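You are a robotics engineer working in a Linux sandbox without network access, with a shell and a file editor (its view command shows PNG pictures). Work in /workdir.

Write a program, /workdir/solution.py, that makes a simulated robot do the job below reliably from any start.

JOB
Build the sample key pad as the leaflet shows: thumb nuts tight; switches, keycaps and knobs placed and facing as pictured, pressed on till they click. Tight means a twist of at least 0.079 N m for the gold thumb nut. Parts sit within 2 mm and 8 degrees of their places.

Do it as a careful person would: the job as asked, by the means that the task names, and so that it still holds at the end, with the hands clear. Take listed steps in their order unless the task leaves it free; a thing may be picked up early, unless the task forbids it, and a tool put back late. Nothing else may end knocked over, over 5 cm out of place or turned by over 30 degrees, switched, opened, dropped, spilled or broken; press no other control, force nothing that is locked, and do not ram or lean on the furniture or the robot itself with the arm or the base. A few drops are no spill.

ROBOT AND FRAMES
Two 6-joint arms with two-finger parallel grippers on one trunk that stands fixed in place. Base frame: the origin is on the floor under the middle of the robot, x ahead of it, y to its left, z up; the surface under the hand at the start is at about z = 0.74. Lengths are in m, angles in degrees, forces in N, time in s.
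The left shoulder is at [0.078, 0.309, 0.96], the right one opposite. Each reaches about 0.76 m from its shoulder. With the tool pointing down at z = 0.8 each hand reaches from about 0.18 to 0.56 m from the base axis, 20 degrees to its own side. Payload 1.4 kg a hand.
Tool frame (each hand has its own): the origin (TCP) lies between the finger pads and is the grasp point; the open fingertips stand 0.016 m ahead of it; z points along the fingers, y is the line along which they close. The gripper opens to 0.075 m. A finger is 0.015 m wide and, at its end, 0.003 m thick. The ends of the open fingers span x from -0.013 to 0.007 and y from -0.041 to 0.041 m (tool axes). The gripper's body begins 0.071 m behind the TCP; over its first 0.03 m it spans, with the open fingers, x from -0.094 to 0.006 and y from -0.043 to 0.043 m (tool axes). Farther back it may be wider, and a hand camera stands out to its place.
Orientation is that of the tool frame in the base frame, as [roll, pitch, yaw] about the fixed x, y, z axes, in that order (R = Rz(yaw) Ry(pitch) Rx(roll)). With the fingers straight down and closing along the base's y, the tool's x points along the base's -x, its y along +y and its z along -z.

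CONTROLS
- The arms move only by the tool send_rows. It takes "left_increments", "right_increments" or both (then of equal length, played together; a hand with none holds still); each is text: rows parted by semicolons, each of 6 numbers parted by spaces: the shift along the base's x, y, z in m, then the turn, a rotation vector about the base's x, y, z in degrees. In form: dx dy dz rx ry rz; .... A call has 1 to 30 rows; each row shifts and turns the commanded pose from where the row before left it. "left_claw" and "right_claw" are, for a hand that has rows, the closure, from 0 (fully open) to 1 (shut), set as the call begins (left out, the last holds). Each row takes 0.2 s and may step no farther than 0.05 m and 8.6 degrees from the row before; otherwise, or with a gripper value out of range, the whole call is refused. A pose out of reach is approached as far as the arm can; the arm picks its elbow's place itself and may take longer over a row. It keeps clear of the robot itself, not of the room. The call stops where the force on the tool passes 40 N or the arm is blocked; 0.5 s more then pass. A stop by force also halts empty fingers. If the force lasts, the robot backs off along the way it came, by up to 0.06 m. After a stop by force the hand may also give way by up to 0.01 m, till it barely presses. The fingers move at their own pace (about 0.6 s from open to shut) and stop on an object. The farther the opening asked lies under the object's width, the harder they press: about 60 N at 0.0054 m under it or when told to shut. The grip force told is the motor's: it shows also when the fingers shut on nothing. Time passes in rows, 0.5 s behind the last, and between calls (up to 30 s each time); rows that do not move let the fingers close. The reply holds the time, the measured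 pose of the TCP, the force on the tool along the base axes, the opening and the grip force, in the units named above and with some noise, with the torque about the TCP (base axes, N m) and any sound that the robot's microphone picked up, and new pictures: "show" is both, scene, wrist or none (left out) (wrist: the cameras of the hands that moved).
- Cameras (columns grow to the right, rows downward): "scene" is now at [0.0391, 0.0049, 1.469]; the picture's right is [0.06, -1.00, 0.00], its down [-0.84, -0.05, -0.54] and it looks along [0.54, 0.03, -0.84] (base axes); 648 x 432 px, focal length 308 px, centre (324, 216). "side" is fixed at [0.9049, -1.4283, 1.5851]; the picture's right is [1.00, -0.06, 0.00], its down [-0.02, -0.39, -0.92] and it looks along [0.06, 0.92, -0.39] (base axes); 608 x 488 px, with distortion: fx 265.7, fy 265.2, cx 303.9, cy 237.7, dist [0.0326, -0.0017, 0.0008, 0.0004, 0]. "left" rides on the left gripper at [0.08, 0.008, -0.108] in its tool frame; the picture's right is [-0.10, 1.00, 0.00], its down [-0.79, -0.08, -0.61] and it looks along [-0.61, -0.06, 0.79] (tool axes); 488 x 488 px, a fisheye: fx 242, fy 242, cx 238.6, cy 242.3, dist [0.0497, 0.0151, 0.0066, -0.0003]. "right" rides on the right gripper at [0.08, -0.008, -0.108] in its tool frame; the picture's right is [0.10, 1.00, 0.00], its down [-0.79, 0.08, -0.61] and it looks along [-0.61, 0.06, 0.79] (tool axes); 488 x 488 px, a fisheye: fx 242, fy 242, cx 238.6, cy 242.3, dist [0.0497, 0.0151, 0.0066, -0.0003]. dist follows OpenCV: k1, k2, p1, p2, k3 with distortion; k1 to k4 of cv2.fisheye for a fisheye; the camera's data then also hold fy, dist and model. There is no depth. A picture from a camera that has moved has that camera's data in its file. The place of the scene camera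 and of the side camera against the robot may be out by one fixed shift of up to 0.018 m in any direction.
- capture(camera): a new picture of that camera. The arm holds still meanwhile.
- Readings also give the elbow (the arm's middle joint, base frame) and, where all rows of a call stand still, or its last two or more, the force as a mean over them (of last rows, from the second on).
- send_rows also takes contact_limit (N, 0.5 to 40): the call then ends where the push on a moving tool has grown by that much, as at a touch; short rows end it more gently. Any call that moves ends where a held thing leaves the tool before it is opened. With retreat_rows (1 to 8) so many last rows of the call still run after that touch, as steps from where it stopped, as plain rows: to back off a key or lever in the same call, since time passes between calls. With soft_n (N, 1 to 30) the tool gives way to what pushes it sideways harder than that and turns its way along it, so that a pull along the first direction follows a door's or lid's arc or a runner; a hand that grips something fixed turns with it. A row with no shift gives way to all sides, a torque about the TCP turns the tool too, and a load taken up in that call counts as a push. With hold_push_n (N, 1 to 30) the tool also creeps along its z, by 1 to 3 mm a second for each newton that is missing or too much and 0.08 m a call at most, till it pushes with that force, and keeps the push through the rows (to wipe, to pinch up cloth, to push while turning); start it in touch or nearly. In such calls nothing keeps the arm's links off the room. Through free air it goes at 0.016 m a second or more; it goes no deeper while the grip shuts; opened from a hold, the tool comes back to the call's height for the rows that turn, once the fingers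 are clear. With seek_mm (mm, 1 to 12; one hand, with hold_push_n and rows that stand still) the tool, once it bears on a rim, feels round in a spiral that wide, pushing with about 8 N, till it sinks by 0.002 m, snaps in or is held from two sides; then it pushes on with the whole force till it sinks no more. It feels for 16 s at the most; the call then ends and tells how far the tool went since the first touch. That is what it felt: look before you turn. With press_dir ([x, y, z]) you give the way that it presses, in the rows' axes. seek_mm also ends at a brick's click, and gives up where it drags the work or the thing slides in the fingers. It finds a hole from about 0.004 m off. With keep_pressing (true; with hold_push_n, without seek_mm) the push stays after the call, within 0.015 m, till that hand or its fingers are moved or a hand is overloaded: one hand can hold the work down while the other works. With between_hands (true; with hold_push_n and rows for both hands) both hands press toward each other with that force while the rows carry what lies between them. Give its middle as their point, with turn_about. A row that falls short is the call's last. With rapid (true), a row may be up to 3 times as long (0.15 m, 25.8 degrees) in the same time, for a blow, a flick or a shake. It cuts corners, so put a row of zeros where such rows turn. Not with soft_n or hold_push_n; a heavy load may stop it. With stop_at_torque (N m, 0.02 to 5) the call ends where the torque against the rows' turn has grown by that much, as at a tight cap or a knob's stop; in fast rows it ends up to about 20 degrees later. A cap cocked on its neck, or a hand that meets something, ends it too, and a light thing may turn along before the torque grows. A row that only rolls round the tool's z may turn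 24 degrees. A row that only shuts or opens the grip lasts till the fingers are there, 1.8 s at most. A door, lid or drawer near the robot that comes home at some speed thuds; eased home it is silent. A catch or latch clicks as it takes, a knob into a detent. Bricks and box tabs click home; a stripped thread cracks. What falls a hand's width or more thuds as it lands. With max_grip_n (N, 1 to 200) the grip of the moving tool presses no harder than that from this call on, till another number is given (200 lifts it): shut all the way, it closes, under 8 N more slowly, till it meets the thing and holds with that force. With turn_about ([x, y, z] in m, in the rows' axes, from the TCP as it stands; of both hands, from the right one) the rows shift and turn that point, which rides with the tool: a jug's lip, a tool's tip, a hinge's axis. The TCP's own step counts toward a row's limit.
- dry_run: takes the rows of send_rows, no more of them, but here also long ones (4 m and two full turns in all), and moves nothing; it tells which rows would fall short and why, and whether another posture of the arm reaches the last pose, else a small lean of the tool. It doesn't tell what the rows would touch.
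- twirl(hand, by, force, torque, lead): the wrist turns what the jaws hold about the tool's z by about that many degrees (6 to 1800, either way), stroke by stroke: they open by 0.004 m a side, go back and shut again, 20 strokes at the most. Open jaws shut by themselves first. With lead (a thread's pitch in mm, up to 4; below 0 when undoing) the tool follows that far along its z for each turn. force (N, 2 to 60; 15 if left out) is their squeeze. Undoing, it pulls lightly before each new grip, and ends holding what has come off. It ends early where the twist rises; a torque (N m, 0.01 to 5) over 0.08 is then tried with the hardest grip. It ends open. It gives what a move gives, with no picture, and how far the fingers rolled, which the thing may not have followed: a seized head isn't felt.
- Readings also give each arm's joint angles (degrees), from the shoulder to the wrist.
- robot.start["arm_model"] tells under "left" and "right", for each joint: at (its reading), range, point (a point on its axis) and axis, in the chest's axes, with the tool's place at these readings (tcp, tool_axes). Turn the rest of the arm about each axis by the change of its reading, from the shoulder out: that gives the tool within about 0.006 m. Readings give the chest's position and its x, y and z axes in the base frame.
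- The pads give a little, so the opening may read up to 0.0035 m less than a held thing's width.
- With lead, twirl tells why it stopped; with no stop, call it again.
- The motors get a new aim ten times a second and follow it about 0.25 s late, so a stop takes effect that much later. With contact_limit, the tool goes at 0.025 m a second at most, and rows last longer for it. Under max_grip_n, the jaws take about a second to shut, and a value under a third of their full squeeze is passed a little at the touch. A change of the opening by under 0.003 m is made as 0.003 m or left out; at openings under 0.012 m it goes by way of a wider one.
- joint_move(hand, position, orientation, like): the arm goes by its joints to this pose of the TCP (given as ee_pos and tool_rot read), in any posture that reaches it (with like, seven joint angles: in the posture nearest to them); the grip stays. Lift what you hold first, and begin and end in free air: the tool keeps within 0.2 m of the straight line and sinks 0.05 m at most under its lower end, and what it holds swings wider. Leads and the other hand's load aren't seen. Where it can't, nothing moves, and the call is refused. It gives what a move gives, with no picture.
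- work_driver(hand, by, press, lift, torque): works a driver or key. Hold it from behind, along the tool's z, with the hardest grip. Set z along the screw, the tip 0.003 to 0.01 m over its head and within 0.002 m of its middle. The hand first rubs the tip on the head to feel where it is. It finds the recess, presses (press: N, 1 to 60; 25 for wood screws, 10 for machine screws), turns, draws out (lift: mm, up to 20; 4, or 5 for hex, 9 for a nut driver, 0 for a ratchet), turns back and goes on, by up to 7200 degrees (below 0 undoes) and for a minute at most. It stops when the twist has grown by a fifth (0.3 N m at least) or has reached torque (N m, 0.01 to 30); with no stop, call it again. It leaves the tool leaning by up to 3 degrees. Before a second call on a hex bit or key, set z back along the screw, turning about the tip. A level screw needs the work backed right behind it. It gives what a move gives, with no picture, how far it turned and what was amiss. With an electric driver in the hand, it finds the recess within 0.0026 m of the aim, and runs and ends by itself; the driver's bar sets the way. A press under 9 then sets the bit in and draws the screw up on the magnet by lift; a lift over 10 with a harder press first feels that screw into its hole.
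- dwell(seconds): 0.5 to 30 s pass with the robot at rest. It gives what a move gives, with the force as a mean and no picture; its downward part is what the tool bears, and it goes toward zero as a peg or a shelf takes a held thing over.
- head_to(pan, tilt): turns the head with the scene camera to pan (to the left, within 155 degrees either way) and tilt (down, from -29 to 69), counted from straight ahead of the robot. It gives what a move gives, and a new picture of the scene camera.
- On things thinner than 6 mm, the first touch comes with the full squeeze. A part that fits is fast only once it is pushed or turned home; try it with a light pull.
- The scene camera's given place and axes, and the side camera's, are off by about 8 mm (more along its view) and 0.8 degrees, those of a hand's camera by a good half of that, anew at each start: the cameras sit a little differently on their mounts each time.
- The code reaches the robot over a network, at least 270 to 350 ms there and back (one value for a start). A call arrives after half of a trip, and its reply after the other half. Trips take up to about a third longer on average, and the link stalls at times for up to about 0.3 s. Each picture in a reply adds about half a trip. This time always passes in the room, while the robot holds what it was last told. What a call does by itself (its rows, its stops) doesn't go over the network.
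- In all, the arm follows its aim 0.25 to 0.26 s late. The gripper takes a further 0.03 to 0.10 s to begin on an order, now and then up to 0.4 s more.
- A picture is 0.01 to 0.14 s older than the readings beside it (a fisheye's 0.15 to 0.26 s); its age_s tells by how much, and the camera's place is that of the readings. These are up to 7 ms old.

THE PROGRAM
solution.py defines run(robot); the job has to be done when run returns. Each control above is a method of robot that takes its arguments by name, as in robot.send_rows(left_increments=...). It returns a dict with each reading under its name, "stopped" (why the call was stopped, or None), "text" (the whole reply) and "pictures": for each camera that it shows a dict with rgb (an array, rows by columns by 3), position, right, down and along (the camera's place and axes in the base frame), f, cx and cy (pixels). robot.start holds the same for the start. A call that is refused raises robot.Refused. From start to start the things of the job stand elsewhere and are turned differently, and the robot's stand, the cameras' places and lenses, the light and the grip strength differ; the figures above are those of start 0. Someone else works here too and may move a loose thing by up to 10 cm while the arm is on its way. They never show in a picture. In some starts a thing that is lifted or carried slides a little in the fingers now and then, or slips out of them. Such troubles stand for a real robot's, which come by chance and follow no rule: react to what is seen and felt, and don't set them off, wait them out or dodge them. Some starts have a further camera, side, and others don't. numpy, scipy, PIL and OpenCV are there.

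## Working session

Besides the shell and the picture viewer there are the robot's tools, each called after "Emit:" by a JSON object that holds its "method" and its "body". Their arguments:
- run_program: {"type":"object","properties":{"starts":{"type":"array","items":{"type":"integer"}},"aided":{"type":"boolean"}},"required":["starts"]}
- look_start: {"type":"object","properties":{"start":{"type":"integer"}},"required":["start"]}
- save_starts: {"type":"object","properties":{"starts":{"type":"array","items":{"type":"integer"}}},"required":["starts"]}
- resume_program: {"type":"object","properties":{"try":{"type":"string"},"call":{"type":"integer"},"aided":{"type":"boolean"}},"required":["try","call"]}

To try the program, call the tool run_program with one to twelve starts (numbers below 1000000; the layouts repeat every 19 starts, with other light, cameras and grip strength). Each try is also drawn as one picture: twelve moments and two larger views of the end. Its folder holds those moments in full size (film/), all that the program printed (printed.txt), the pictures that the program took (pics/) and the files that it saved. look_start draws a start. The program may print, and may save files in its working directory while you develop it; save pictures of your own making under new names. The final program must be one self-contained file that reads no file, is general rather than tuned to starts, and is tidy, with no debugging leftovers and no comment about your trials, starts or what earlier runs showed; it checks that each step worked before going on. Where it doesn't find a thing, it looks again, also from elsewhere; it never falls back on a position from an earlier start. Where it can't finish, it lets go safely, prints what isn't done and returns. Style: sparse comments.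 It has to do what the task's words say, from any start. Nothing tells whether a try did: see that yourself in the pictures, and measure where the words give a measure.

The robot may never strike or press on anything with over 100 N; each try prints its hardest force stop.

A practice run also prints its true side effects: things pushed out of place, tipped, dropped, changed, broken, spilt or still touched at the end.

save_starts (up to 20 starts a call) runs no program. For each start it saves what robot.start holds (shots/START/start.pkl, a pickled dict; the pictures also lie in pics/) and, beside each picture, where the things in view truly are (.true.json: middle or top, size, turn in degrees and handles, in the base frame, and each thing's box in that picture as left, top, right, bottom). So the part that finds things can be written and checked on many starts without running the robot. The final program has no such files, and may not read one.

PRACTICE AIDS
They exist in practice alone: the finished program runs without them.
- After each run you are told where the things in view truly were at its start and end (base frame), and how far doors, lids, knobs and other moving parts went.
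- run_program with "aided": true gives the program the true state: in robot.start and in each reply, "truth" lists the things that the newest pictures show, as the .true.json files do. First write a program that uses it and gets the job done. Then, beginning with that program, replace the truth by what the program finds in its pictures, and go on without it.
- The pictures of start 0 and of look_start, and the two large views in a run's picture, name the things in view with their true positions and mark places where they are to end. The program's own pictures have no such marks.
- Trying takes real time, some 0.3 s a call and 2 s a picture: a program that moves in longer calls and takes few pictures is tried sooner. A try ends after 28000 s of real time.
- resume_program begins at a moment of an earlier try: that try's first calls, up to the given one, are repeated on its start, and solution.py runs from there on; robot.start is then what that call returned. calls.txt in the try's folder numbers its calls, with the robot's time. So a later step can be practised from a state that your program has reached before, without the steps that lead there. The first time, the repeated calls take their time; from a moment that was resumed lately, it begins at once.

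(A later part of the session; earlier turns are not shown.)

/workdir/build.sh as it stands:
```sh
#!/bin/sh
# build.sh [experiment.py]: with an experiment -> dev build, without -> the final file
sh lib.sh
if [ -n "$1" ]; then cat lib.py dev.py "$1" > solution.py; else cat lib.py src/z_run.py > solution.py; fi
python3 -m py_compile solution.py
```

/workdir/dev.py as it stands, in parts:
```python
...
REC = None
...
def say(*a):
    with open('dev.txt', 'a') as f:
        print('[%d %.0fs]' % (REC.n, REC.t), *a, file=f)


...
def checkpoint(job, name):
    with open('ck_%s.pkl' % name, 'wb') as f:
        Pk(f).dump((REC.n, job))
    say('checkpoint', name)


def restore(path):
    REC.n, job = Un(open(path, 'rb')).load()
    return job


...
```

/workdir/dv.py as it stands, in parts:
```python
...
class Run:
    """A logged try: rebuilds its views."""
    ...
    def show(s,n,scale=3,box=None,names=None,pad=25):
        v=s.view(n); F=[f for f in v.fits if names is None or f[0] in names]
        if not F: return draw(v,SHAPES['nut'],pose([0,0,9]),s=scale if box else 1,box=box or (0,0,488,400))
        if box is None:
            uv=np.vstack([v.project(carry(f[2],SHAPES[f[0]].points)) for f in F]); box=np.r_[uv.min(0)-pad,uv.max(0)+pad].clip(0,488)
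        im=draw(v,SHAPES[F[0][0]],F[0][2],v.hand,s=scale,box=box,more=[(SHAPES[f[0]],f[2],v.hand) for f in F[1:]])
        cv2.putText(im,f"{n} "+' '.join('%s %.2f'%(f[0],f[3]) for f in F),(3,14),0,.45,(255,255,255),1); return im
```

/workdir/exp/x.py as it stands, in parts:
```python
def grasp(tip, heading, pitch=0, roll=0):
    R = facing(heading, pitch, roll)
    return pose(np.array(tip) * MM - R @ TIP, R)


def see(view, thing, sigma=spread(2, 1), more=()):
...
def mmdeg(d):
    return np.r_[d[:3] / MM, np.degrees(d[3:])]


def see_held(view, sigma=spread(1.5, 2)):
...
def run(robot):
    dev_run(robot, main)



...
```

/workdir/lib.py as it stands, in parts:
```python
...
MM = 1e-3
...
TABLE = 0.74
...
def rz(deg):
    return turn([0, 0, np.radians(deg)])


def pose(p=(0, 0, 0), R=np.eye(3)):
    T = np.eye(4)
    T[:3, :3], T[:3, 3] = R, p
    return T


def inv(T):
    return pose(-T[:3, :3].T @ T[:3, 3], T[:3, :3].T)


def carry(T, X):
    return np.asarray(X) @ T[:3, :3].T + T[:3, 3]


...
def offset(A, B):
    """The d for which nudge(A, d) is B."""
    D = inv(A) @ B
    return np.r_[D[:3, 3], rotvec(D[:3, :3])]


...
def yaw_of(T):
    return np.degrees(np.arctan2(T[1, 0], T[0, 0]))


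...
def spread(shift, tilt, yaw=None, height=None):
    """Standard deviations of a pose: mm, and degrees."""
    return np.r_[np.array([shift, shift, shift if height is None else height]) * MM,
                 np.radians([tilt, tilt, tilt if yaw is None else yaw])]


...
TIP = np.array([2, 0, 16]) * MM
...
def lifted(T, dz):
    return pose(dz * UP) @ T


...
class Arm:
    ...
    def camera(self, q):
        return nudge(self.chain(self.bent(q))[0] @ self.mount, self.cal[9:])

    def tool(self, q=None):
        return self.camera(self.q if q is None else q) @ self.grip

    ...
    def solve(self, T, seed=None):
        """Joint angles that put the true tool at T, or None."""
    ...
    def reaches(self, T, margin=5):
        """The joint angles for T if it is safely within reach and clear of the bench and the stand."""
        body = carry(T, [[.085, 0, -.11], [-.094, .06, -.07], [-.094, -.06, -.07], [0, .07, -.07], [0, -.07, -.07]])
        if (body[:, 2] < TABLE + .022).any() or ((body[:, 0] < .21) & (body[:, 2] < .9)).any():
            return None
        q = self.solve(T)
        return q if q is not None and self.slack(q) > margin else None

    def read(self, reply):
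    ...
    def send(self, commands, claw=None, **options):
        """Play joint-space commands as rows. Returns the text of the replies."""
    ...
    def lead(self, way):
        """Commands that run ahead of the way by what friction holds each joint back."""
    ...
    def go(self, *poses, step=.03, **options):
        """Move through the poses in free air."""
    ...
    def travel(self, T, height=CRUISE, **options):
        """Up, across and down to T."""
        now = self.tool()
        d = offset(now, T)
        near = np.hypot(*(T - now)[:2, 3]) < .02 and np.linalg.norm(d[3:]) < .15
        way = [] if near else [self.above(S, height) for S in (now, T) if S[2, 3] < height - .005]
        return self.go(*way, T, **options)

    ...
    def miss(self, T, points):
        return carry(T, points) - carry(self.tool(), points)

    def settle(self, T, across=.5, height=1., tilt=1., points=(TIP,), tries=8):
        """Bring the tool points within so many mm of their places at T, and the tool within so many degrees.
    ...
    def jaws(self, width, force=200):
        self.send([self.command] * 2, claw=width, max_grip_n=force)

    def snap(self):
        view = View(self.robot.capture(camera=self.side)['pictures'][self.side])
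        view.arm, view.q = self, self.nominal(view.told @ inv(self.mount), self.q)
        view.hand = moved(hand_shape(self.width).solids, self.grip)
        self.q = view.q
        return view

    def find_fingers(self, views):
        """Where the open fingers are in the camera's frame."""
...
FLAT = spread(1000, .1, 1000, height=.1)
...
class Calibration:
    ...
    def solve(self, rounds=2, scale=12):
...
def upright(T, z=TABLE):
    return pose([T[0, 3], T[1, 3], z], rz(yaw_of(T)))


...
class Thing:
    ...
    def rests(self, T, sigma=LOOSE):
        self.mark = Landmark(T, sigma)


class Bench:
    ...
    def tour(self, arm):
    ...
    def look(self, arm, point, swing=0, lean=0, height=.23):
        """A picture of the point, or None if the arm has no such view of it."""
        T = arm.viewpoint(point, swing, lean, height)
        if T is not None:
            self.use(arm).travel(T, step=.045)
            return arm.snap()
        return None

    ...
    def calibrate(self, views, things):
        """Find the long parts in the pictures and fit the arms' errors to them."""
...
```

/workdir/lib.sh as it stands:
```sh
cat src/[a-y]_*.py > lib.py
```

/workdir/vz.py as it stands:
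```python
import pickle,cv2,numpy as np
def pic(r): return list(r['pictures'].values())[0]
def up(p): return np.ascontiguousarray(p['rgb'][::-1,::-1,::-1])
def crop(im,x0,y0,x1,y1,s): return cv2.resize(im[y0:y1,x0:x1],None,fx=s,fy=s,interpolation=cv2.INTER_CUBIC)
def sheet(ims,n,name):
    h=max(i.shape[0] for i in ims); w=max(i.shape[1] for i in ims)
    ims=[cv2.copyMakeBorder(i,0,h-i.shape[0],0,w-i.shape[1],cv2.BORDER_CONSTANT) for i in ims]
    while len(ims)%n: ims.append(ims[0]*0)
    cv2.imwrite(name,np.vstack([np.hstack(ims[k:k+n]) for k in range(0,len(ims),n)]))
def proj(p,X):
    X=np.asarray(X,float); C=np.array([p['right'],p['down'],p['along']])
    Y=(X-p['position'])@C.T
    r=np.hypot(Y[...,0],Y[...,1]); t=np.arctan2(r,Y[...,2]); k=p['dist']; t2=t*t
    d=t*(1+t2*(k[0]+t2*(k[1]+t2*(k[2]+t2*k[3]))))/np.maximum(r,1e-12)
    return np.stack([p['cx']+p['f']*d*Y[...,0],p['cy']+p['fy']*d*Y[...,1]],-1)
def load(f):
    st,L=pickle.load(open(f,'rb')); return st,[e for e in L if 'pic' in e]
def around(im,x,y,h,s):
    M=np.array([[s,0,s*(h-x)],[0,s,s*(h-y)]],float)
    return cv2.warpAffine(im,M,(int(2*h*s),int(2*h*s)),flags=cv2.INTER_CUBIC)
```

Emit:
{"method": "resume_program", "body": {"try": "runs/013_start0", "call": 140, "aided": true}}

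```text
start 0: the program ran to its end; ended at 320 s after 26 calls; force stops 0; side effects: none; picture: runs/014_start0/film.png
truly, at the start (base frame, m): key pad base middle [0.454, 0.014, 0.755], turned -9.0 degrees; key pad board middle [0.417, 0.297, 0.752], turned -115.0 degrees; switch plate middle [0.582, 0.289, 0.758], turned -89.0 degrees; gold thumb nut middle [0.418, -0.159, 0.747], turned 106.0 degrees; plain silver knob middle [0.54, -0.168, 0.748], turned -33.0 degrees; gold thumb nut middle [0.605, -0.203, 0.747], turned -24.0 degrees; plain silver knob middle [0.396, -0.222, 0.748], turned -45.0 degrees; red key switch middle [0.69, -0.264, 0.748], turned -80.0 degrees; brown key switch middle [0.584, -0.06, 0.748], turned 172.0 degrees; blue key switch middle [0.351, -0.207, 0.748], turned 69.0 degrees; yellow key switch middle [0.682, -0.153, 0.748], turned 113.0 degrees; white back keycap middle [0.667, 0.056, 0.745], turned 68.0 degrees; green play keycap middle [0.518, 0.192, 0.745], turned -55.0 degrees; orange pause keycap middle [0.607, 0.101, 0.745], turned -157.0 degrees; grey skip keycap middle [0.485, -0.274, 0.745], turned 59.0 degrees; corroded grey battery middle [0.61, -0.46, 0.766], turned -90.0 degrees
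truly, at the end (base frame, m): key pad base middle [0.292, 0.028, 0.755], turned -90.0 degrees; key pad board middle [0.292, 0.028, 0.766], turned -90.0 degrees; switch plate middle [0.292, 0.028, 0.76], turned -90.0 degrees; gold thumb nut middle [0.418, -0.159, 0.747], turned 106.0 degrees; plain silver knob middle [0.54, -0.168, 0.748], turned -33.0 degrees; gold thumb nut middle [0.605, -0.203, 0.747], turned -24.0 degrees; plain silver knob middle [0.396, -0.222, 0.748], turned -45.0 degrees; red key switch middle [0.69, -0.264, 0.748], turned -80.0 degrees; brown key switch middle [0.584, -0.06, 0.748], turned 172.0 degrees; blue key switch middle [0.351, -0.207, 0.748], turned 69.0 degrees; yellow key switch middle [0.682, -0.153, 0.748], turned 113.0 degrees; white back keycap middle [0.667, 0.056, 0.745], turned 68.0 degrees; green play keycap middle [0.518, 0.192, 0.745], turned -55.0 degrees; orange pause keycap middle [0.607, 0.101, 0.745], turned -157.0 degrees; grey skip keycap middle [0.485, -0.274, 0.745], turned 59.0 degrees; battery cover middle [0.495, -0.665, 0.82], turned -90.0 degrees
calls 166 pictures 7 sim 319.5 real 63
```

```bash
cd /workdir && D=$(ls -d runs/* | tail -1); echo $D; cat $D/dev.txt; ls $D/pics | tr '\n' ' '; tail -3 $D/calls.txt
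```

```text
runs/014_start0
[140 0s] grasps 4
[140 0s] [[-1.    0.    0.    0.  ]
 [ 0.    1.    0.07 -0.  ]
 [ 0.    0.07 -1.    0.01]
 [ 0.    0.    0.    1.  ]]
[142 276s] see board q 0.83 n 418 moved [ 0.57  0.45 -0.49 -0.52  0.03 -0.21]
[142 276s] see base q 0.87 n 205 moved [ 0.45  0.13  1.46 -0.02 -0.26 -0.1 ]
[144 282s] see plate q 0.84 n 491 moved [ 1.11  2.69  0.81 -0.41  0.07 -0.21]
[147 288s] at grasp [[ 0.3  -0.59 -0.24]] [-1.3  1.3  0.4]
[148 290s] gripped 0.0452 60.2 [[-0.73 -0.26 -0.44]] [-2.5  0.5  1.2]
[150 291s] held plate q 0.84 n 390 moved [ 1.57 -0.48 -0.22 -0.68  0.23 -0.17]
[152 296s] held plate q 0.83 n 391 moved [ 0.02 -0.02  0.01  0.25 -0.01 -0.02]
[157 308s] False [-0.16  0.4  15.15 -0.16  0.82 15.38] [ 0.1  0.4 -0.7]
[159 311s]       11 [-0.07 -0.15 10.4  -0.07  0.17 10.02] [-0.9 -0.7 -0.2]
[160 312s]       8 [-1.1  -0.39  6.63 -1.1   0.02  6.17] [ 0.4 -1.  -0.5]
[161 314s]       4 [-1.11 -0.49  2.94 -1.11 -0.1   2.02] [-1.1 -0.1 -0.5]
[162 315s]       -1 [-1.39 -0.38 -1.03 -1.39  0.12 -1.53] [ 0.3 -1.2  2. ]
[163 315s] held plate q 0.73 n 389 moved [ 0.04  0.05  0.23  0.32 -0.27  0.06]
[166 320s] see plate q 0.80 n 498 moved [-0.57  0.54  0.08 -0.03  0.57  0.09]
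[166 320s] plate on base [-0.57  0.54 17.68 -0.03  0.57  0.09]
[166 320s] checkpoint plate
172_left.json 172_left.png 174_left.json 174_left.png 176_left.json 176_left.png 183_left.json 183_left.png 185_left.json 185_left.png 192_left.json 192_left.png 198_left.json 198_left.png 201_left.json 201_left.png 164 317.4 s send_rows
165 319.5 s send_rows
166 320.0 s capture
```

```bash
cd /workdir && cat >> exp/h1.py <<'E'
def small(B, name, kind, near=None):
    import json, glob
    things = [t for f in glob.glob('/workdir/shots/0/pics/*.true.json') for t in json.load(open(f))['things'] if t['name'] == name]
    t = min(things, key=lambda t: 0 if near is None else np.linalg.norm(np.array(t['centre'][:2]) - near))
    thing = Thing(name, kind)
    thing.rests(pose([t['centre'][0] + .014, t['centre'][1] + .003, TABLE], rz(t['yaw'])))
    return thing


def pick_small(arm, thing, G, opening):
    arm.travel(lifted(thing.T @ G, .025), claw=opening)
    see(arm.snap(), thing, spread(6, .3, 5, 1))
    T = thing.T @ G
    arm.go(lifted(T, .012))
    see(arm.snap(), thing, spread(1.5, .3, 3, .7))
    T = thing.T @ G
    arm.go(T, step=.004)
    say('at grasp', arm.miss(T, [TIP]) / MM, arm.force)
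    arm.snap()
    arm.jaws(0)
    say('gripped', arm.width, arm.reply[arm.side + '_grip_force'], arm.miss(T, [TIP]) / MM, arm.force)
    arm.held, arm.hold = thing, inv(arm.tool()) @ thing.T
    arm.hold[1, 3] = 0
    say('hold', mmdeg(offset(inv(G), arm.hold)))
    see_held(arm.snap(), spread(1.5, 1, 3, .5))
    arm.go(lifted(T, .03), step=.01)
    see_held(arm.snap(), spread(1, 1, 2, .5))
    say('hold', mmdeg(offset(inv(G), arm.hold)))


E
cat > exp/e1.py <<'E'

def main(robot):
    B = restore('/workdir/runs/014_start0/ck_plate.pkl')
    arm = B.arms[1]
    B.plate.rests(upright(B.plate.T, TABLE + .0176), FLAT)
    views = B.tour(arm)
    views += [v for v in (B.look(arm, B.plate.T[:3, 3], s, l, .19) for s, l in ((70, 15), (0, -10), (-70, 0), (-30, 25), (-100, 0))) if v]
    arm.find_fingers(views)
    B.calibrate(views, [B.plate])
    say('cal', np.degrees(arm.cal[:9]), arm.cal[9:12] / MM, np.round(B.calibration.misfit[-12:]))
    checkpoint(B, 'right')
    nut = small(B, 'gold thumb nut', 'nut', [.418, -.159])
    nut.rests(upright(nut.T) @ pose(R=rz(-yaw_of(nut.T))))
    pick_small(arm, nut, grasp([0, 0, 4], 20), .026)
    seat = pose([.085, 0, .005])
    best = lambda: B.plate.T @ seat @ pose(R=rz(130 - yaw_of(B.plate.T) - 20)) @ inv(arm.hold)
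    arm.travel(lifted(best(), .022))
    v = arm.snap()
    see(v, B.plate, spread(2, .5), more=see_held(v, spread(1, 1, 2, .5)))
    T = best()
    foot = [arm.hold[:3, 3]]
    rel = lambda: (carry(inv(B.plate.T @ seat) @ arm.tool(), foot) / MM).ravel()
    say(arm.settle(lifted(T, .011), .6, 1.5, 1, foot, 6), rel())
    v = arm.snap()
    see(v, B.plate, spread(1, .3), more=see_held(v, spread(1, 1, 2, .5)))
    T = best()
    for dz in (7, 4, 1, -2):
        arm.go(lifted(T, dz * MM), step=.002)
        say('     ', dz, rel(), arm.force, arm.reply['right_ft_torque'])
    v = arm.snap()
    see(v, B.plate, spread(1, .3), more=see_held(v, spread(1, 1, 2, .5)))
    say(rel())
    B.nut = nut
    checkpoint(B, 'nut')
    for k in range(3):
        r = robot.twirl(hand='right', by=720, force=30, torque=.12, lead=.7)
        arm.read(r)
        say(r['text'].replace('\n', ' | '), rel())
        arm.snap()
E
cat exp/h1.py exp/e1.py > exp/x.py; sh build.sh exp/x.py
```

```text
(no output)
```

Emit:
{"method": "resume_program", "body": {"try": "runs/014_start0", "call": 166, "aided": true}}

```text
start 0: the program ran to its end; ended at 542 s after 48 calls; force stops 0; side effects: wkey nut0 is still touched; picture: runs/015_start0/film.png
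truly, at the start (base frame, m): key pad base middle [0.454, 0.014, 0.755], turned -9.0 degrees; key pad board middle [0.417, 0.297, 0.752], turned -115.0 degrees; switch plate middle [0.582, 0.289, 0.758], turned -89.0 degrees; gold thumb nut middle [0.418, -0.159, 0.747], turned 106.0 degrees; plain silver knob middle [0.54, -0.168, 0.748], turned -33.0 degrees; gold thumb nut middle [0.605, -0.203, 0.747], turned -24.0 degrees; plain silver knob middle [0.396, -0.222, 0.748], turned -45.0 degrees; red key switch middle [0.69, -0.264, 0.748], turned -80.0 degrees; brown key switch middle [0.584, -0.06, 0.748], turned 172.0 degrees; blue key switch middle [0.351, -0.207, 0.748], turned 69.0 degrees; yellow key switch middle [0.682, -0.153, 0.748], turned 113.0 degrees; white back keycap middle [0.667, 0.056, 0.745], turned 68.0 degrees; green play keycap middle [0.518, 0.192, 0.745], turned -55.0 degrees; orange pause keycap middle [0.607, 0.101, 0.745], turned -157.0 degrees; grey skip keycap middle [0.485, -0.274, 0.745], turned 59.0 degrees; corroded grey battery middle [0.61, -0.46, 0.766], turned -90.0 degrees
truly, at the end (base frame, m): key pad base middle [0.285, 0.029, 0.755], turned -95.0 degrees; key pad board middle [0.285, 0.03, 0.766], turned -94.0 degrees; switch plate middle [0.285, 0.03, 0.76], turned -94.0 degrees; gold thumb nut middle [0.278, -0.055, 0.773], turned -145.0 degrees; plain silver knob middle [0.54, -0.168, 0.748], turned -33.0 degrees; gold thumb nut middle [0.605, -0.203, 0.747], turned -24.0 degrees; plain silver knob middle [0.396, -0.222, 0.748], turned -45.0 degrees; red key switch middle [0.69, -0.264, 0.748], turned -80.0 degrees; brown key switch middle [0.584, -0.06, 0.748], turned 172.0 degrees; blue key switch middle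 [0.351, -0.207, 0.748], turned 69.0 degrees; yellow key switch middle [0.682, -0.153, 0.748], turned 113.0 degrees; white back keycap middle [0.667, 0.056, 0.745], turned 68.0 degrees; green play keycap middle [0.518, 0.192, 0.745], turned -55.0 degrees; orange pause keycap middle [0.607, 0.101, 0.745], turned -157.0 degrees; grey skip keycap middle [0.485, -0.274, 0.745], turned 59.0 degrees
calls 214 pictures 22 sim 541.3 real 350
```

```bash
cd /workdir && D=$(ls -d runs/* | tail -1); echo $D; cut -c1-420 $D/dev.txt
```

```text
runs/015_start0
[189 364s] cal [ 0.01  0.45  0.2  -3.16  0.74  3.54 -0.81  0.06  1.25] [2.6 1.2 0.5] [  7.   2.  10.   6.   4.   3.   1.   2.   4.  21. 172.  19.]
[189 364s] checkpoint right
[191 372s] see gold thumb nut q 0.68 n 74 moved [-3.4  -2.17 -1.12  0.02 -0.04  1.58]
[193 374s] see gold thumb nut q 0.67 n 73 moved [-0.54  1.38 -0.05  0.13 -0.09 -0.7 ]
[194 377s] at grasp [[ 2.43  1.39 -0.43]] [-1.5  0.4  1.5]
[196 379s] gripped 0.0127 60.0 [[ 2.53  1.48 -0.02]] [-0.1  0.5 -0.2]
[196 379s] hold [ 2.74  1.   -0.01  0.11 -0.38  0.1 ]
[197 379s] held gold thumb nut q 0.52 n 30 moved [-0.71 -0.34 -0.11  0.06 -0.34 -0.  ]
[199 381s] held gold thumb nut q 0.47 n 29 moved [ 0.01 -0.05  0.02 -0.07  0.04  0.  ]
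[199 381s] hold [ 2.04  0.66 -0.13  0.16 -0.72  0.1 ]
[201 388s] held gold thumb nut q 0.41 n 29 moved [ 0.09 -0.05 -0.12  0.24 -0.38  0.  ]
[201 388s] see plate q 0.63 n 404 moved [ 0.91 -0.31  0.25  0.15 -0.07  0.16]
[202 391s] True [ 0.02 -0.13 10.39]
[203 391s] held gold thumb nut q 0.43 n 31 moved [ 0.02 -0.08 -0.1   0.14 -0.46  0.  ]
[203 391s] see plate q 0.50 n 319 moved [ 0.12  0.61  0.08 -0.19  0.   -0.2 ]
[204 394s]       7 [-0.16 -0.78  6.81] [-1.2  0.6  0.7] [-0.01, 0.04, -0.01]
[205 395s]       4 [-0.07 -0.78  6.72] [-0.4  0.2  5.1] [-0.03, 0.03, 0.0]
[206 397s]       1 [-0.16 -0.67  6.63] [-1.2  0.2  6.3] [-0.01, 0.03, -0.04]
[207 399s]       -2 [-0.37 -0.97  6.53] [-0.8  0.   7.8] [0.0, 0.05, -0.02]
[208 399s] held gold thumb nut q 0.44 n 29 moved [ 0.06 -0.09 -0.06  0.36 -0.36 -0.  ]
[208 399s] see plate q 0.50 n 316 moved [ 0.49  0.74 -0.43 -0.22 -0.01 -0.21]
[208 399s] [-2.01 -1.36  6.82]
[208 399s] checkpoint nut
[209 461s]    >> twirl fingers rolled: 720.0 | strokes: 5
[209 461s] time_s: 461.4 | left_ee_pos: [0.2517, 0.4077, 0.9719] | left_tool_rot: [-177.0, -3.3, -158.0] | left_ft_force: [-0.3, 0.4, 0.3] | left_mean force: [0.2, 0.04, -0.05] | left_ft_torque: [0.01, 0.0, -0.01] | left_width: 0.0602 | left_grip_force: 0.0 | left_joint angles: [-29.7, 1.5, 0.0, 105.6, 76.5, 87.5, -7.7] | left_elbow: [0.083, 0.313, 1.2239] | right_ee_pos: [0.2921, -0.0574, 0.7806] | right_tool_rot: [
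[211 536s]    >> twirl fingers rolled: 324.0 | strokes: 4
[211 536s] time_s: 535.6 | left_ee_pos: [0.2516, 0.4075, 0.9721] | left_tool_rot: [-177.0, -3.3, -158.0] | left_ft_force: [0.0, -0.2, -1.0] | left_mean force: [0.19, 0.16, -0.01] | left_ft_torque: [0.0, 0.0, 0.04] | left_width: 0.0602 | left_grip_force: 0.0 | left_joint angles: [-29.7, 1.4, 0.0, 105.6, 76.6, 87.4, -7.7] | left_elbow: [0.083, 0.313, 1.2239] | right_ee_pos: [0.2906, -0.0615, 0.7868] | right_tool_rot: [
[213 541s]    >> twirl fingers rolled: 0.0 | strokes: 0 | stopped: the jaws are shut, and hold nothing
[213 541s] time_s: 541.3 | left_ee_pos: [0.2516, 0.4075, 0.9722] | left_tool_rot: [-176.9, -3.2, -158.0] | left_ft_force: [-0.4, 0.3, 0.2] | left_mean force: [-0.15, -0.05, 0.04] | left_ft_torque: [0.0, -0.01, -0.02] | left_width: 0.0602 | left_grip_force: 0.0 | left_joint angles: [-29.7, 1.4, 0.0, 105.6, 76.6, 87.4, -7.7] | left_elbow: [0.083, 0.313, 1.2239] | right_ee_pos: [0.2933, -0.0627, 0.7862] | right_tool_rot
```

```bash
cd /workdir && export OMP_NUM_THREADS=1; python3 - <<'E'
from dv import *
R=Run('015_start0')
sheet([R.show(n,5,box=(190,170,290,270)) for n in (193,195,199,203,208,210,212,214)],4,'v/a.png')
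for n,name,kw,r in R.log:
    if name=='twirl' or n==207: print(n,r['right_ee_pos'],r['right_tool_rot'],r['right_width'],r['right_joint angles'],r['right_ft_force'],r['right_ft_torque'],[t for t in r['truth'] if 'nut' in t['name'] and t['centre'][0]<.35])
E
```

```text
Traceback (most recent call last):
  File "<stdin>", line 2, in <module>
  File "/workdir/dv.py", line 27, in __init__
    s.arms={k:Arm(Fake(s.start),k) for k in ('left','right')}; s.by={e['n']:e for e in s.views}
              ~~~^^^^^^^^^^^^^^^^^
  File "/workdir/lib.py", line 416, in __init__
    self.mount = inv(self.chain(self.q)[0]) @ View(start['pictures'][side]).told
                                                   ~~~~~~~~~~~~~~~~~^^^^^^
KeyError: 'right'
```

```bash
cd /workdir && python3 - <<'E'
s=open('dv.py').read()
s=s.replace("        s.arms={k:Arm","""        if 'arm_model' not in s.start or len(s.start['pictures'])<3:
            import glob
            for f in sorted(glob.glob('runs/*_'+run.split('_')[1]+'/log.pkl'))[::-1]:
                st=pickle.load(open(f,'rb'))[0]
                if 'arm_model' in st and len(st['pictures'])>=3: s.start=st; break
        s.arms={k:Arm""")
open('dv.py','w').write(s)
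E
export OMP_NUM_THREADS=1; python3 - <<'E'
from dv import *
R=Run('015_start0')
sheet([R.show(n,4,box=(190,170,290,270)) for n in (193,195,199,203,208,210,212,214)],4,'v/a.png')
for n,name,kw,r in R.log:
    if name=='twirl' or n==207: print(n,r['right_ee_pos'],r['right_tool_rot'],r['right_width'],r['right_joint angles'],r['right_ft_force'],r['right_ft_torque'],[(t['centre'],t['yaw']) for t in r.get('truth',[]) if 'nut' in t['name'] and t['centre'][0]<.35])
E
```

```text
207 [0.2959, -0.0583, 0.788] [177.4, -0.5, -46.6] 0.0127 [53.1, 31.2, 0.0, 111.3, 40.1, 90.1, -80.3] [-0.8, 0.0, 7.8] [0.0, 0.05, -0.02] [([0.29, -0.055, 0.777], -145.0)]
209 [0.2921, -0.0574, 0.7806] [-175.8, 0.4, 138.0] 0.063 [39.3, 32.9, 0.0, 110.6, 40.6, 91.0, 81.4] [-0.7, -0.2, 0.4] [-0.02, 0.0, 0.03] [([0.286, -0.057, 0.773], -153.0)]
211 [0.2906, -0.0615, 0.7868] [-177.1, -2.2, 176.0] 0.075 [40.9, 35.6, 0.0, 104.6, 43.4, 90.5, 44.8] [-0.4, 0.3, -0.7] [0.0, 0.04, 0.01] [([0.279, -0.056, 0.773], -156.0)]
213 [0.2933, -0.0627, 0.7862] [-176.7, -1.4, 175.6] 0.0 [40.8, 35.6, 0.0, 104.6, 43.1, 91.3, 45.1] [0.7, -1.7, -0.1] [-0.03, -0.01, 0.01] [([0.278, -0.055, 0.773], -145.0)]
```

View /workdir/v/a.png

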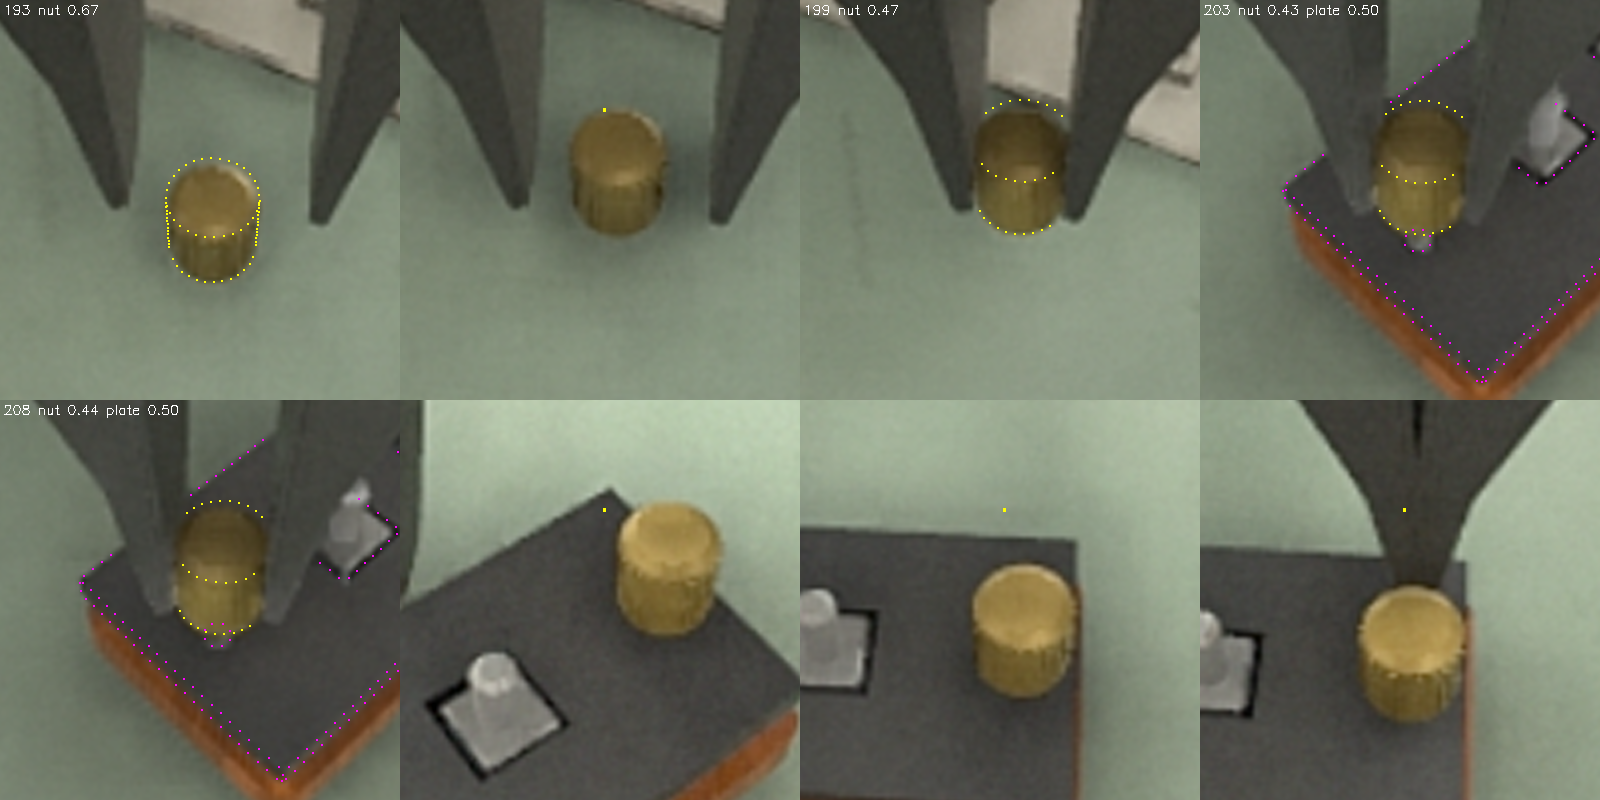

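```bash
cd /workdir && cat > exp/e1.py <<'E'

def main(robot):
    B = restore('/workdir/runs/015_start0/ck_nut.pkl')
    arm = B.arms[1]
    c = carry(arm.tool(), arm.hold[:3, 3])
    heading = lambda: np.degrees(np.arctan2(-arm.tool()[1, 0], -arm.tool()[0, 0]))
    def at(h, z):
        return pose([c[0], c[1], z]) @ grasp([0, 0, 0], h)
    def tn():
        return [(t['centre'], t['yaw']) for t in REC.truth if ('nut' in t['name'] or 'base' in t['name']) and t['centre'][0] < .35]
    z = carry(arm.tool(), TIP)[2]
    h = heading()
    arm.jaws(0, 20)
    for k in range(9):
        end = -55
        for h1 in np.linspace(h, end, 5)[1:]:
            z -= (h - h1) / 360 * .0015
            way = [arm.solve(at(x, z - .001), arm.q) for x in np.linspace(h, h1, int((h - h1) / 7) + 2)[1:]]
            text = arm.send(arm.lead(way), stop_at_torque=.1)
            h = heading()
            say('%.0f' % h, (carry(arm.tool(), TIP) - np.r_[c[:2], TABLE + .0226]) / MM, arm.force, arm.reply['right_ft_torque'], arm.width, arm.reply['right_grip_force'], '%.2f' % np.degrees(arm.command - arm.q)[5], tn())
            if arm.reply['stopped']:
                checkpoint(B, 'tight')
                arm.snap()
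                return
        arm.jaws(.026)
        z = max(carry(arm.tool(), TIP)[2], TABLE + .0226 + .003)
        h = 145
        arm.go(*[at(x, z) for x in np.linspace(heading(), h, 12)[1:]])
        v = arm.snap()
        B.nut.rests(pose([c[0], c[1], z - .004]))
        see(v, B.nut, spread(1.5, .3, .1, 1.5))
        arm.settle(at(h, z), 1.2, 1.5, 2, tries=3)
        arm.jaws(0, 20)
E
cat exp/h1.py exp/e1.py > exp/x.py; sh build.sh exp/x.py
```

```text
(no output)
```

Emit:
{"method": "resume_program", "body": {"try": "runs/015_start0", "call": 208, "aided": true}}

```text
start 0: the program ran to its end; ended at 646 s after 95 calls; force stops 0; side effects: wkey base is still touched; picture: runs/016_start0/film.png
truly, at the start (base frame, m): key pad base middle [0.454, 0.014, 0.755], turned -9.0 degrees; key pad board middle [0.417, 0.297, 0.752], turned -115.0 degrees; switch plate middle [0.582, 0.289, 0.758], turned -89.0 degrees; gold thumb nut middle [0.418, -0.159, 0.747], turned 106.0 degrees; plain silver knob middle [0.54, -0.168, 0.748], turned -33.0 degrees; gold thumb nut middle [0.605, -0.203, 0.747], turned -24.0 degrees; plain silver knob middle [0.396, -0.222, 0.748], turned -45.0 degrees; red key switch middle [0.69, -0.264, 0.748], turned -80.0 degrees; brown key switch middle [0.584, -0.06, 0.748], turned 172.0 degrees; blue key switch middle [0.351, -0.207, 0.748], turned 69.0 degrees; yellow key switch middle [0.682, -0.153, 0.748], turned 113.0 degrees; white back keycap middle [0.667, 0.056, 0.745], turned 68.0 degrees; green play keycap middle [0.518, 0.192, 0.745], turned -55.0 degrees; orange pause keycap middle [0.607, 0.101, 0.745], turned -157.0 degrees; grey skip keycap middle [0.485, -0.274, 0.745], turned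 59.0 degrees; corroded grey battery middle [0.61, -0.46, 0.766], turned -90.0 degrees
truly, at the end (base frame, m): key pad base middle [0.29, 0.029, 0.755], turned -91.0 degrees; key pad board middle [0.29, 0.029, 0.766], turned -91.0 degrees; switch plate middle [0.29, 0.029, 0.76], turned -91.0 degrees; gold thumb nut middle [0.332, -0.153, 0.747], turned 122.0 degrees; plain silver knob middle [0.54, -0.168, 0.748], turned -33.0 degrees; gold thumb nut middle [0.605, -0.203, 0.747], turned -24.0 degrees; red key switch middle [0.69, -0.264, 0.748], turned -80.0 degrees; brown key switch middle [0.584, -0.06, 0.748], turned 172.0 degrees; blue key switch middle [0.351, -0.207, 0.748], turned 69.0 degrees; yellow key switch middle [0.682, -0.153, 0.748], turned 113.0 degrees; white back keycap middle [0.667, 0.056, 0.745], turned 68.0 degrees; green play keycap middle [0.518, 0.192, 0.745], turned -55.0 degrees; orange pause keycap middle [0.607, 0.101, 0.745], turned -157.0 degrees
calls 303 pictures 9 sim 645.6 real 360
```

```bash
cd /workdir && D=$(ls -d runs/* | tail -1); echo $D; cut -c1-420 $D/dev.txt
```

```text
runs/016_start0
[210 403s] 84 [-1.32  0.19 11.19] [0.2 0.4 0.8] [0.06, 0.01, 0.07] 0.0132 19.9 0.31 [([0.292, 0.028, 0.755], -90.0), ([0.289, -0.051, 0.777], 169.0)]
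[211 405s] 38 [ 0.2  0.9 10.8] [-0.5  0.3  1. ] [-0.01, 0.0, 0.0] 0.0132 20.4 0.31 [([0.292, 0.028, 0.755], -90.0), ([0.292, -0.052, 0.777], 123.0)]
[212 408s] -8 [ 1.11  0.78 11.13] [0.4 0.1 1.2] [-0.01, -0.02, -0.01] 0.0132 20.3 0.86 [([0.292, 0.028, 0.755], -90.0), ([0.293, -0.055, 0.777], 77.0)]
[213 410s] -55 [ 3.59  0.15 11.05] [1.1 0.6 1. ] [0.0, 0.01, 0.02] 0.0132 20.8 0.66 [([0.292, 0.028, 0.755], -90.0), ([0.293, -0.057, 0.777], 30.0)]
[217 420s] see gold thumb nut q 0.32 n 73 moved [-1.14 -6.2  -1.19  0.07 -0.01  0.  ]
[222 433s] 95 [-0.65  2.12  6.78] [-0.6  0.4  1. ] [0.03, 0.01, 0.06] 0.0 0.0 0.57 [([0.292, 0.028, 0.755], -90.0), ([0.332, -0.153, 0.747], 122.0)]
[223 435s] 45 [0.49 0.8  7.09] [-0.8  0.  -0.2] [-0.03, 0.01, 0.0] 0.0 0.1 0.21 [([0.292, 0.028, 0.755], -90.0), ([0.332, -0.153, 0.747], 122.0)]
[224 438s] -5 [0.19 1.43 7.22] [0.5 0.4 0.5] [-0.02, 0.0, 0.02] 0.0 0.1 0.25 [([0.292, 0.028, 0.755], -90.0), ([0.332, -0.153, 0.747], 122.0)]
[225 440s] -55 [ 0.94 -0.75  7.18] [-0.2  0.1  1.2] [0.02, -0.06, 0.01] 0.0 0.0 0.55 [([0.292, 0.028, 0.755], -90.0), ([0.332, -0.153, 0.747], 122.0)]
[229 450s] see gold thumb nut q 0.29 n 73 moved [ 0.48 -6.95 -2.22  0.12  0.02 -0.  ]
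[233 461s] 95 [0.75 0.43 7.33] [-0.4  0.6  3.9] [-0.01, -0.04, 0.05] 0.0 0.1 0.38 [([0.292, 0.028, 0.755], -90.0), ([0.332, -0.153, 0.747], 122.0)]
[234 463s] 45 [1.17 1.   7.36] [0.5 0.6 1.5] [0.0, 0.0, 0.01] 0.0 0.0 0.45 [([0.292, 0.028, 0.755], -90.0), ([0.332, -0.153, 0.747], 122.0)]
[235 466s] -5 [-0.63  2.08  5.48] [-0.9  0.1 -0.3] [0.01, 0.0, -0.02] 0.0 0.1 0.27 [([0.292, 0.028, 0.755], -90.0), ([0.332, -0.153, 0.747], 122.0)]
[236 468s] -55 [1.89 1.01 6.91] [-1.  -0.5  0.6] [-0.02, -0.02, 0.02] 0.0 0.2 0.34 [([0.292, 0.028, 0.755], -90.0), ([0.332, -0.153, 0.747], 122.0)]
[240 479s] see gold thumb nut q 0.24 n 73 moved [ 0.21 -6.99 -1.07  0.03  0.01  0.  ]
[243 486s] 95 [0.89 1.34 7.49] [-0.3  0.1  2.8] [-0.04, -0.02, 0.04] 0.0 6.1 0.42 [([0.292, 0.028, 0.755], -90.0), ([0.332, -0.153, 0.747], 122.0)]
[244 489s] 45 [2.68 1.98 7.33] [-1.6  0.5  1.1] [0.05, 0.03, 0.02] 0.0 6.1 0.66 [([0.292, 0.028, 0.755], -90.0), ([0.332, -0.153, 0.747], 122.0)]
[245 492s] -5 [0.47 2.41 5.3 ] [1.1 0.6 0.5] [-0.01, -0.01, -0.03] 0.0 6.5 0.39 [([0.292, 0.028, 0.755], -90.0), ([0.332, -0.153, 0.747], 122.0)]
[246 494s] -55 [4.6  3.07 5.15] [1.6 0.7 0.2] [0.0, -0.01, 0.02] 0.0 5.5 0.18 [([0.292, 0.028, 0.755], -90.0), ([0.332, -0.153, 0.747], 122.0)]
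[250 504s] see gold thumb nut q 0.28 n 71 moved [-1.04 -8.16 -1.58  0.05  0.01 -0.  ]
[253 512s] 95 [0.68 1.2  7.16] [-1.  -0.5 -0.4] [0.03, 0.0, -0.03] 0.0 11.8 0.37 [([0.291, 0.028, 0.755], -91.0), ([0.332, -0.153, 0.747], 122.0)]
[254 515s] 45 [0.4  1.04 7.48] [ 0.8  0.2 -1.1] [0.0, 0.02, -0.01] 0.0 11.4 0.31 [([0.291, 0.028, 0.755], -91.0), ([0.332, -0.153, 0.747], 122.0)]
[255 517s] -5 [0.73 1.13 7.23] [1.2 0.4 0.7] [0.06, 0.02, 0.03] 0.0 11.9 0.48 [([0.291, 0.028, 0.755], -91.0), ([0.332, -0.153, 0.747], 122.0)]
[256 520s] -55 [ 1.6  -0.06  7.23] [0.7 0.9 1.1] [0.02, 0.02, 0.04] 0.0 11.6 0.73 [([0.291, 0.028, 0.755], -91.0), ([0.332, -0.153, 0.747], 122.0)]
[260 530s] see gold thumb nut q 0.24 n 57 moved [-3.46 -6.8  -0.34  0.02 -0.   -0.  ]
[263 538s] 95 [-0.16 -1.41  7.05] [-1.3 -0.9  1.3] [0.0, -0.06, -0.01] 0.0 0.1 0.37 [([0.291, 0.028, 0.755], -91.0), ([0.332, -0.153, 0.747], 122.0)]
[264 540s] 45 [-1.32 -0.24  7.22] [-1.1 -0.8  1.7] [-0.01, 0.01, 0.01] 0.0 0.0 0.47 [([0.291, 0.028, 0.755], -91.0), ([0.332, -0.153, 0.747], 122.0)]
[265 543s] -5 [1.89 1.11 7.27] [0.9 0.4 0.8] [-0.01, 0.02, 0.01] 0.0 0.0 0.34 [([0.291, 0.028, 0.755], -91.0), ([0.332, -0.153, 0.747], 122.0)]
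[266 545s] -55 [2.6  2.57 6.3 ] [0.7 1.4 0.4] [0.0, -0.02, 0.03] 0.0 0.1 0.23 [([0.291, 0.028, 0.755], -91.0), ([0.332, -0.153, 0.747], 122.0)]
[270 556s] see gold thumb nut q 0.17 n 74 moved [-0.25  0.08  0.13 -0.   -0.    0.  ]
[273 565s] 95 [-4.47 -5.16  5.35] [-1.8 -1.1  0.4] [0.03, -0.01, 0.03] 0.0032 19.2 0.26 [([0.289, 0.028, 0.755], -92.0), ([0.332, -0.153, 0.747], 122.0)]
[274 567s] 45 [-4.64 -3.13  5.19] [-2.2 -1.6  0.4] [0.0, 0.08, 0.0] 0.0032 19.7 0.35 [([0.289, 0.028, 0.755], -92.0), ([0.332, -0.153, 0.747], 122.0)]
[275 570s] -5 [-2.8  -1.71  5.17] [0.1 0.5 0.1] [0.05, 0.0, 0.05] 0.0032 19.2 0.58 [([0.289, 0.028, 0.755], -92.0), ([0.332, -0.153, 0.747], 122.0)]
[276 573s] -55 [-2.49 -1.89  5.11] [0.5 0.9 1.9] [-0.02, 0.02, 0.05] 0.0032 19.1 0.70 [([0.289, 0.028, 0.755], -92.0), ([0.332, -0.153, 0.747], 122.0)]
[280 583s] see gold thumb nut q 0.25 n 73 moved [-1.6  -5.38 -0.29  0.01 -0.    0.  ]
[284 594s] 95 [-2.78 -3.1   5.38] [-2.7 -1.3  0.9] [-0.01, 0.03, 0.02] 0.0032 19.1 0.29 [([0.29, 0.029, 0.755], -92.0), ([0.332, -0.153, 0.747], 122.0)]
[285 596s] 45 [-2.85 -1.39  5.2 ] [-2.  -1.   1.2] [-0.03, -0.01, 0.01] 0.0032 19.9 0.44 [([0.29, 0.029, 0.755], -92.0), ([0.332, -0.153, 0.747], 122.0)]
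[286 600s] -4 [-1.52 -0.48  5.24] [ 1.2  0.8 -0.1] [0.01, 0.05, 0.02] 0.0032 19.3 0.67 [([0.29, 0.029, 0.755], -92.0), ([0.332, -0.153, 0.747], 122.0)]
[287 602s] -55 [-1.11 -0.71  4.76] [0.7 0.2 1.5] [0.01, -0.02, 0.03] 0.0032 19.1 0.62 [([0.29, 0.029, 0.755], -92.0), ([0.332, -0.153, 0.747], 122.0)]
[291 612s] see gold thumb nut q 0.28 n 70 moved [-2.04 -7.44 -2.35  0.11  0.03 -0.  ]
[294 622s] 95 [-2.27 -3.43  4.37] [-0.3 -1.   0.3] [-0.03, 0.02, 0.03] 0.0032 19.4 0.48 [([0.29, 0.029, 0.755], -92.0), ([0.332, -0.153, 0.747], 122.0)]
[295 624s] 45 [-2.73 -1.78  3.95] [-1.8 -1.3  1.4] [0.01, 0.0, 0.04] 0.0032 20.1 0.41 [([0.29, 0.029, 0.755], -92.0), ([0.332, -0.153, 0.747], 122.0)]
[296 627s] -5 [-0.82 -0.67  4.23] [ 0.4 -0.3 -0.5] [0.05, -0.01, 0.04] 0.0032 19.4 0.68 [([0.29, 0.029, 0.755], -91.0), ([0.332, -0.153, 0.747], 122.0)]
[297 629s] -55 [ 0.12 -0.19  3.92] [-0.6  1.5 -1.9] [-0.02, 0.01, 0.05] 0.0032 19.2 0.72 [([0.29, 0.029, 0.755], -91.0), ([0.332, -0.153, 0.747], 122.0)]
[301 640s] see gold thumb nut q 0.26 n 71 moved [-0.82 -7.   -1.65  0.11  0.   -0.  ]
```

```bash
cd /workdir && cat > exp/e1.py <<'E'

def main(robot):
    B = restore('/workdir/runs/015_start0/ck_right.pkl')
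    arm = B.arms[1]
    data = []
    for name, kind, near in (('gold thumb nut', 'nut', [.418, -.159]), ('plain silver knob', 'knob', [.396, -.222]), ('blue key switch', 'switch', None), ('grey skip keycap', 'cap', None)):
        t = small(B, name, kind, near)
        for k, (h, p, dx, dz) in enumerate(((0, 0, 0, 25), (40, 0, 0, 18), (80, 0, 75, 22), (-50, 0, 50, 22), (0, 25, 0, 20), (-30, 35, 0, 20), (20, 0, 0, 4))):
            T = pose(t.T[:3, 3]) @ pose(R=rz(h)) @ grasp([dx, 0, dz], 0, p)
            if arm.reaches(T) is None:
                continue
            arm.travel(T, height=.79, claw=.05)
            v = arm.snap()
            see(v, t, spread(6 if k == 0 else 2, .3, 3, 1))
            data.append((kind, v.n, inv(arm.camera(v.q)) @ t.T))
    arm.travel(B.plate.T @ grasp([0, 0, 40], 180))
    for x, h, z, p in ((0, 180, 25, 0), (-85, 180, 20, 0), (85, 120, 20, 0), (28, 90, 25, 0), (-40, 90, 25, 20), (56, 180, 20, 0)):
        T = B.plate.T @ grasp([x, 0, z], h, p)
        if arm.reaches(T) is not None:
            arm.travel(T, height=.8, claw=.05)
            v = arm.snap()
            see(v, B.plate)
            data.append(('stack', v.n, inv(arm.camera(v.q)) @ B.plate.T))
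    pickle.dump(data, open('data.pkl', 'wb'))
E
cat exp/h1.py exp/e1.py > exp/x.py; sh build.sh exp/x.py
```

```text
(no output)
```

Emit:
{"method": "resume_program", "body": {"try": "runs/015_start0", "call": 189, "aided": true}}

```text
start 0: the program ran to its end; ended at 511 s after 71 calls; force stops 0; side effects: none; picture: runs/017_start0/film.png
truly, at the start (base frame, m): key pad base middle [0.454, 0.014, 0.755], turned -9.0 degrees; key pad board middle [0.417, 0.297, 0.752], turned -115.0 degrees; switch plate middle [0.582, 0.289, 0.758], turned -89.0 degrees; gold thumb nut middle [0.418, -0.159, 0.747], turned 106.0 degrees; plain silver knob middle [0.54, -0.168, 0.748], turned -33.0 degrees; gold thumb nut middle [0.605, -0.203, 0.747], turned -24.0 degrees; plain silver knob middle [0.396, -0.222, 0.748], turned -45.0 degrees; red key switch middle [0.69, -0.264, 0.748], turned -80.0 degrees; brown key switch middle [0.584, -0.06, 0.748], turned 172.0 degrees; blue key switch middle [0.351, -0.207, 0.748], turned 69.0 degrees; yellow key switch middle [0.682, -0.153, 0.748], turned 113.0 degrees; white back keycap middle [0.667, 0.056, 0.745], turned 68.0 degrees; green play keycap middle [0.518, 0.192, 0.745], turned -55.0 degrees; orange pause keycap middle [0.607, 0.101, 0.745], turned -157.0 degrees; grey skip keycap middle [0.485, -0.274, 0.745], turned 59.0 degrees; corroded grey battery middle [0.61, -0.46, 0.766], turned -90.0 degrees
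truly, at the end (base frame, m): key pad base middle [0.292, 0.028, 0.755], turned -90.0 degrees; key pad board middle [0.292, 0.028, 0.766], turned -90.0 degrees; switch plate middle [0.292, 0.028, 0.76], turned -90.0 degrees; gold thumb nut middle [0.418, -0.159, 0.747], turned 106.0 degrees; plain silver knob middle [0.54, -0.168, 0.748], turned -33.0 degrees; gold thumb nut middle [0.605, -0.203, 0.747], turned -24.0 degrees; red key switch middle [0.69, -0.264, 0.748], turned -80.0 degrees; brown key switch middle [0.584, -0.06, 0.748], turned 172.0 degrees; yellow key switch middle [0.682, -0.153, 0.748], turned 113.0 degrees; white back keycap middle [0.667, 0.056, 0.745], turned 68.0 degrees; green play keycap middle [0.518, 0.192, 0.745], turned -55.0 degrees; orange pause keycap middle [0.607, 0.101, 0.745], turned -157.0 degrees
calls 260 pictures 33 sim 510.6 real 130
```

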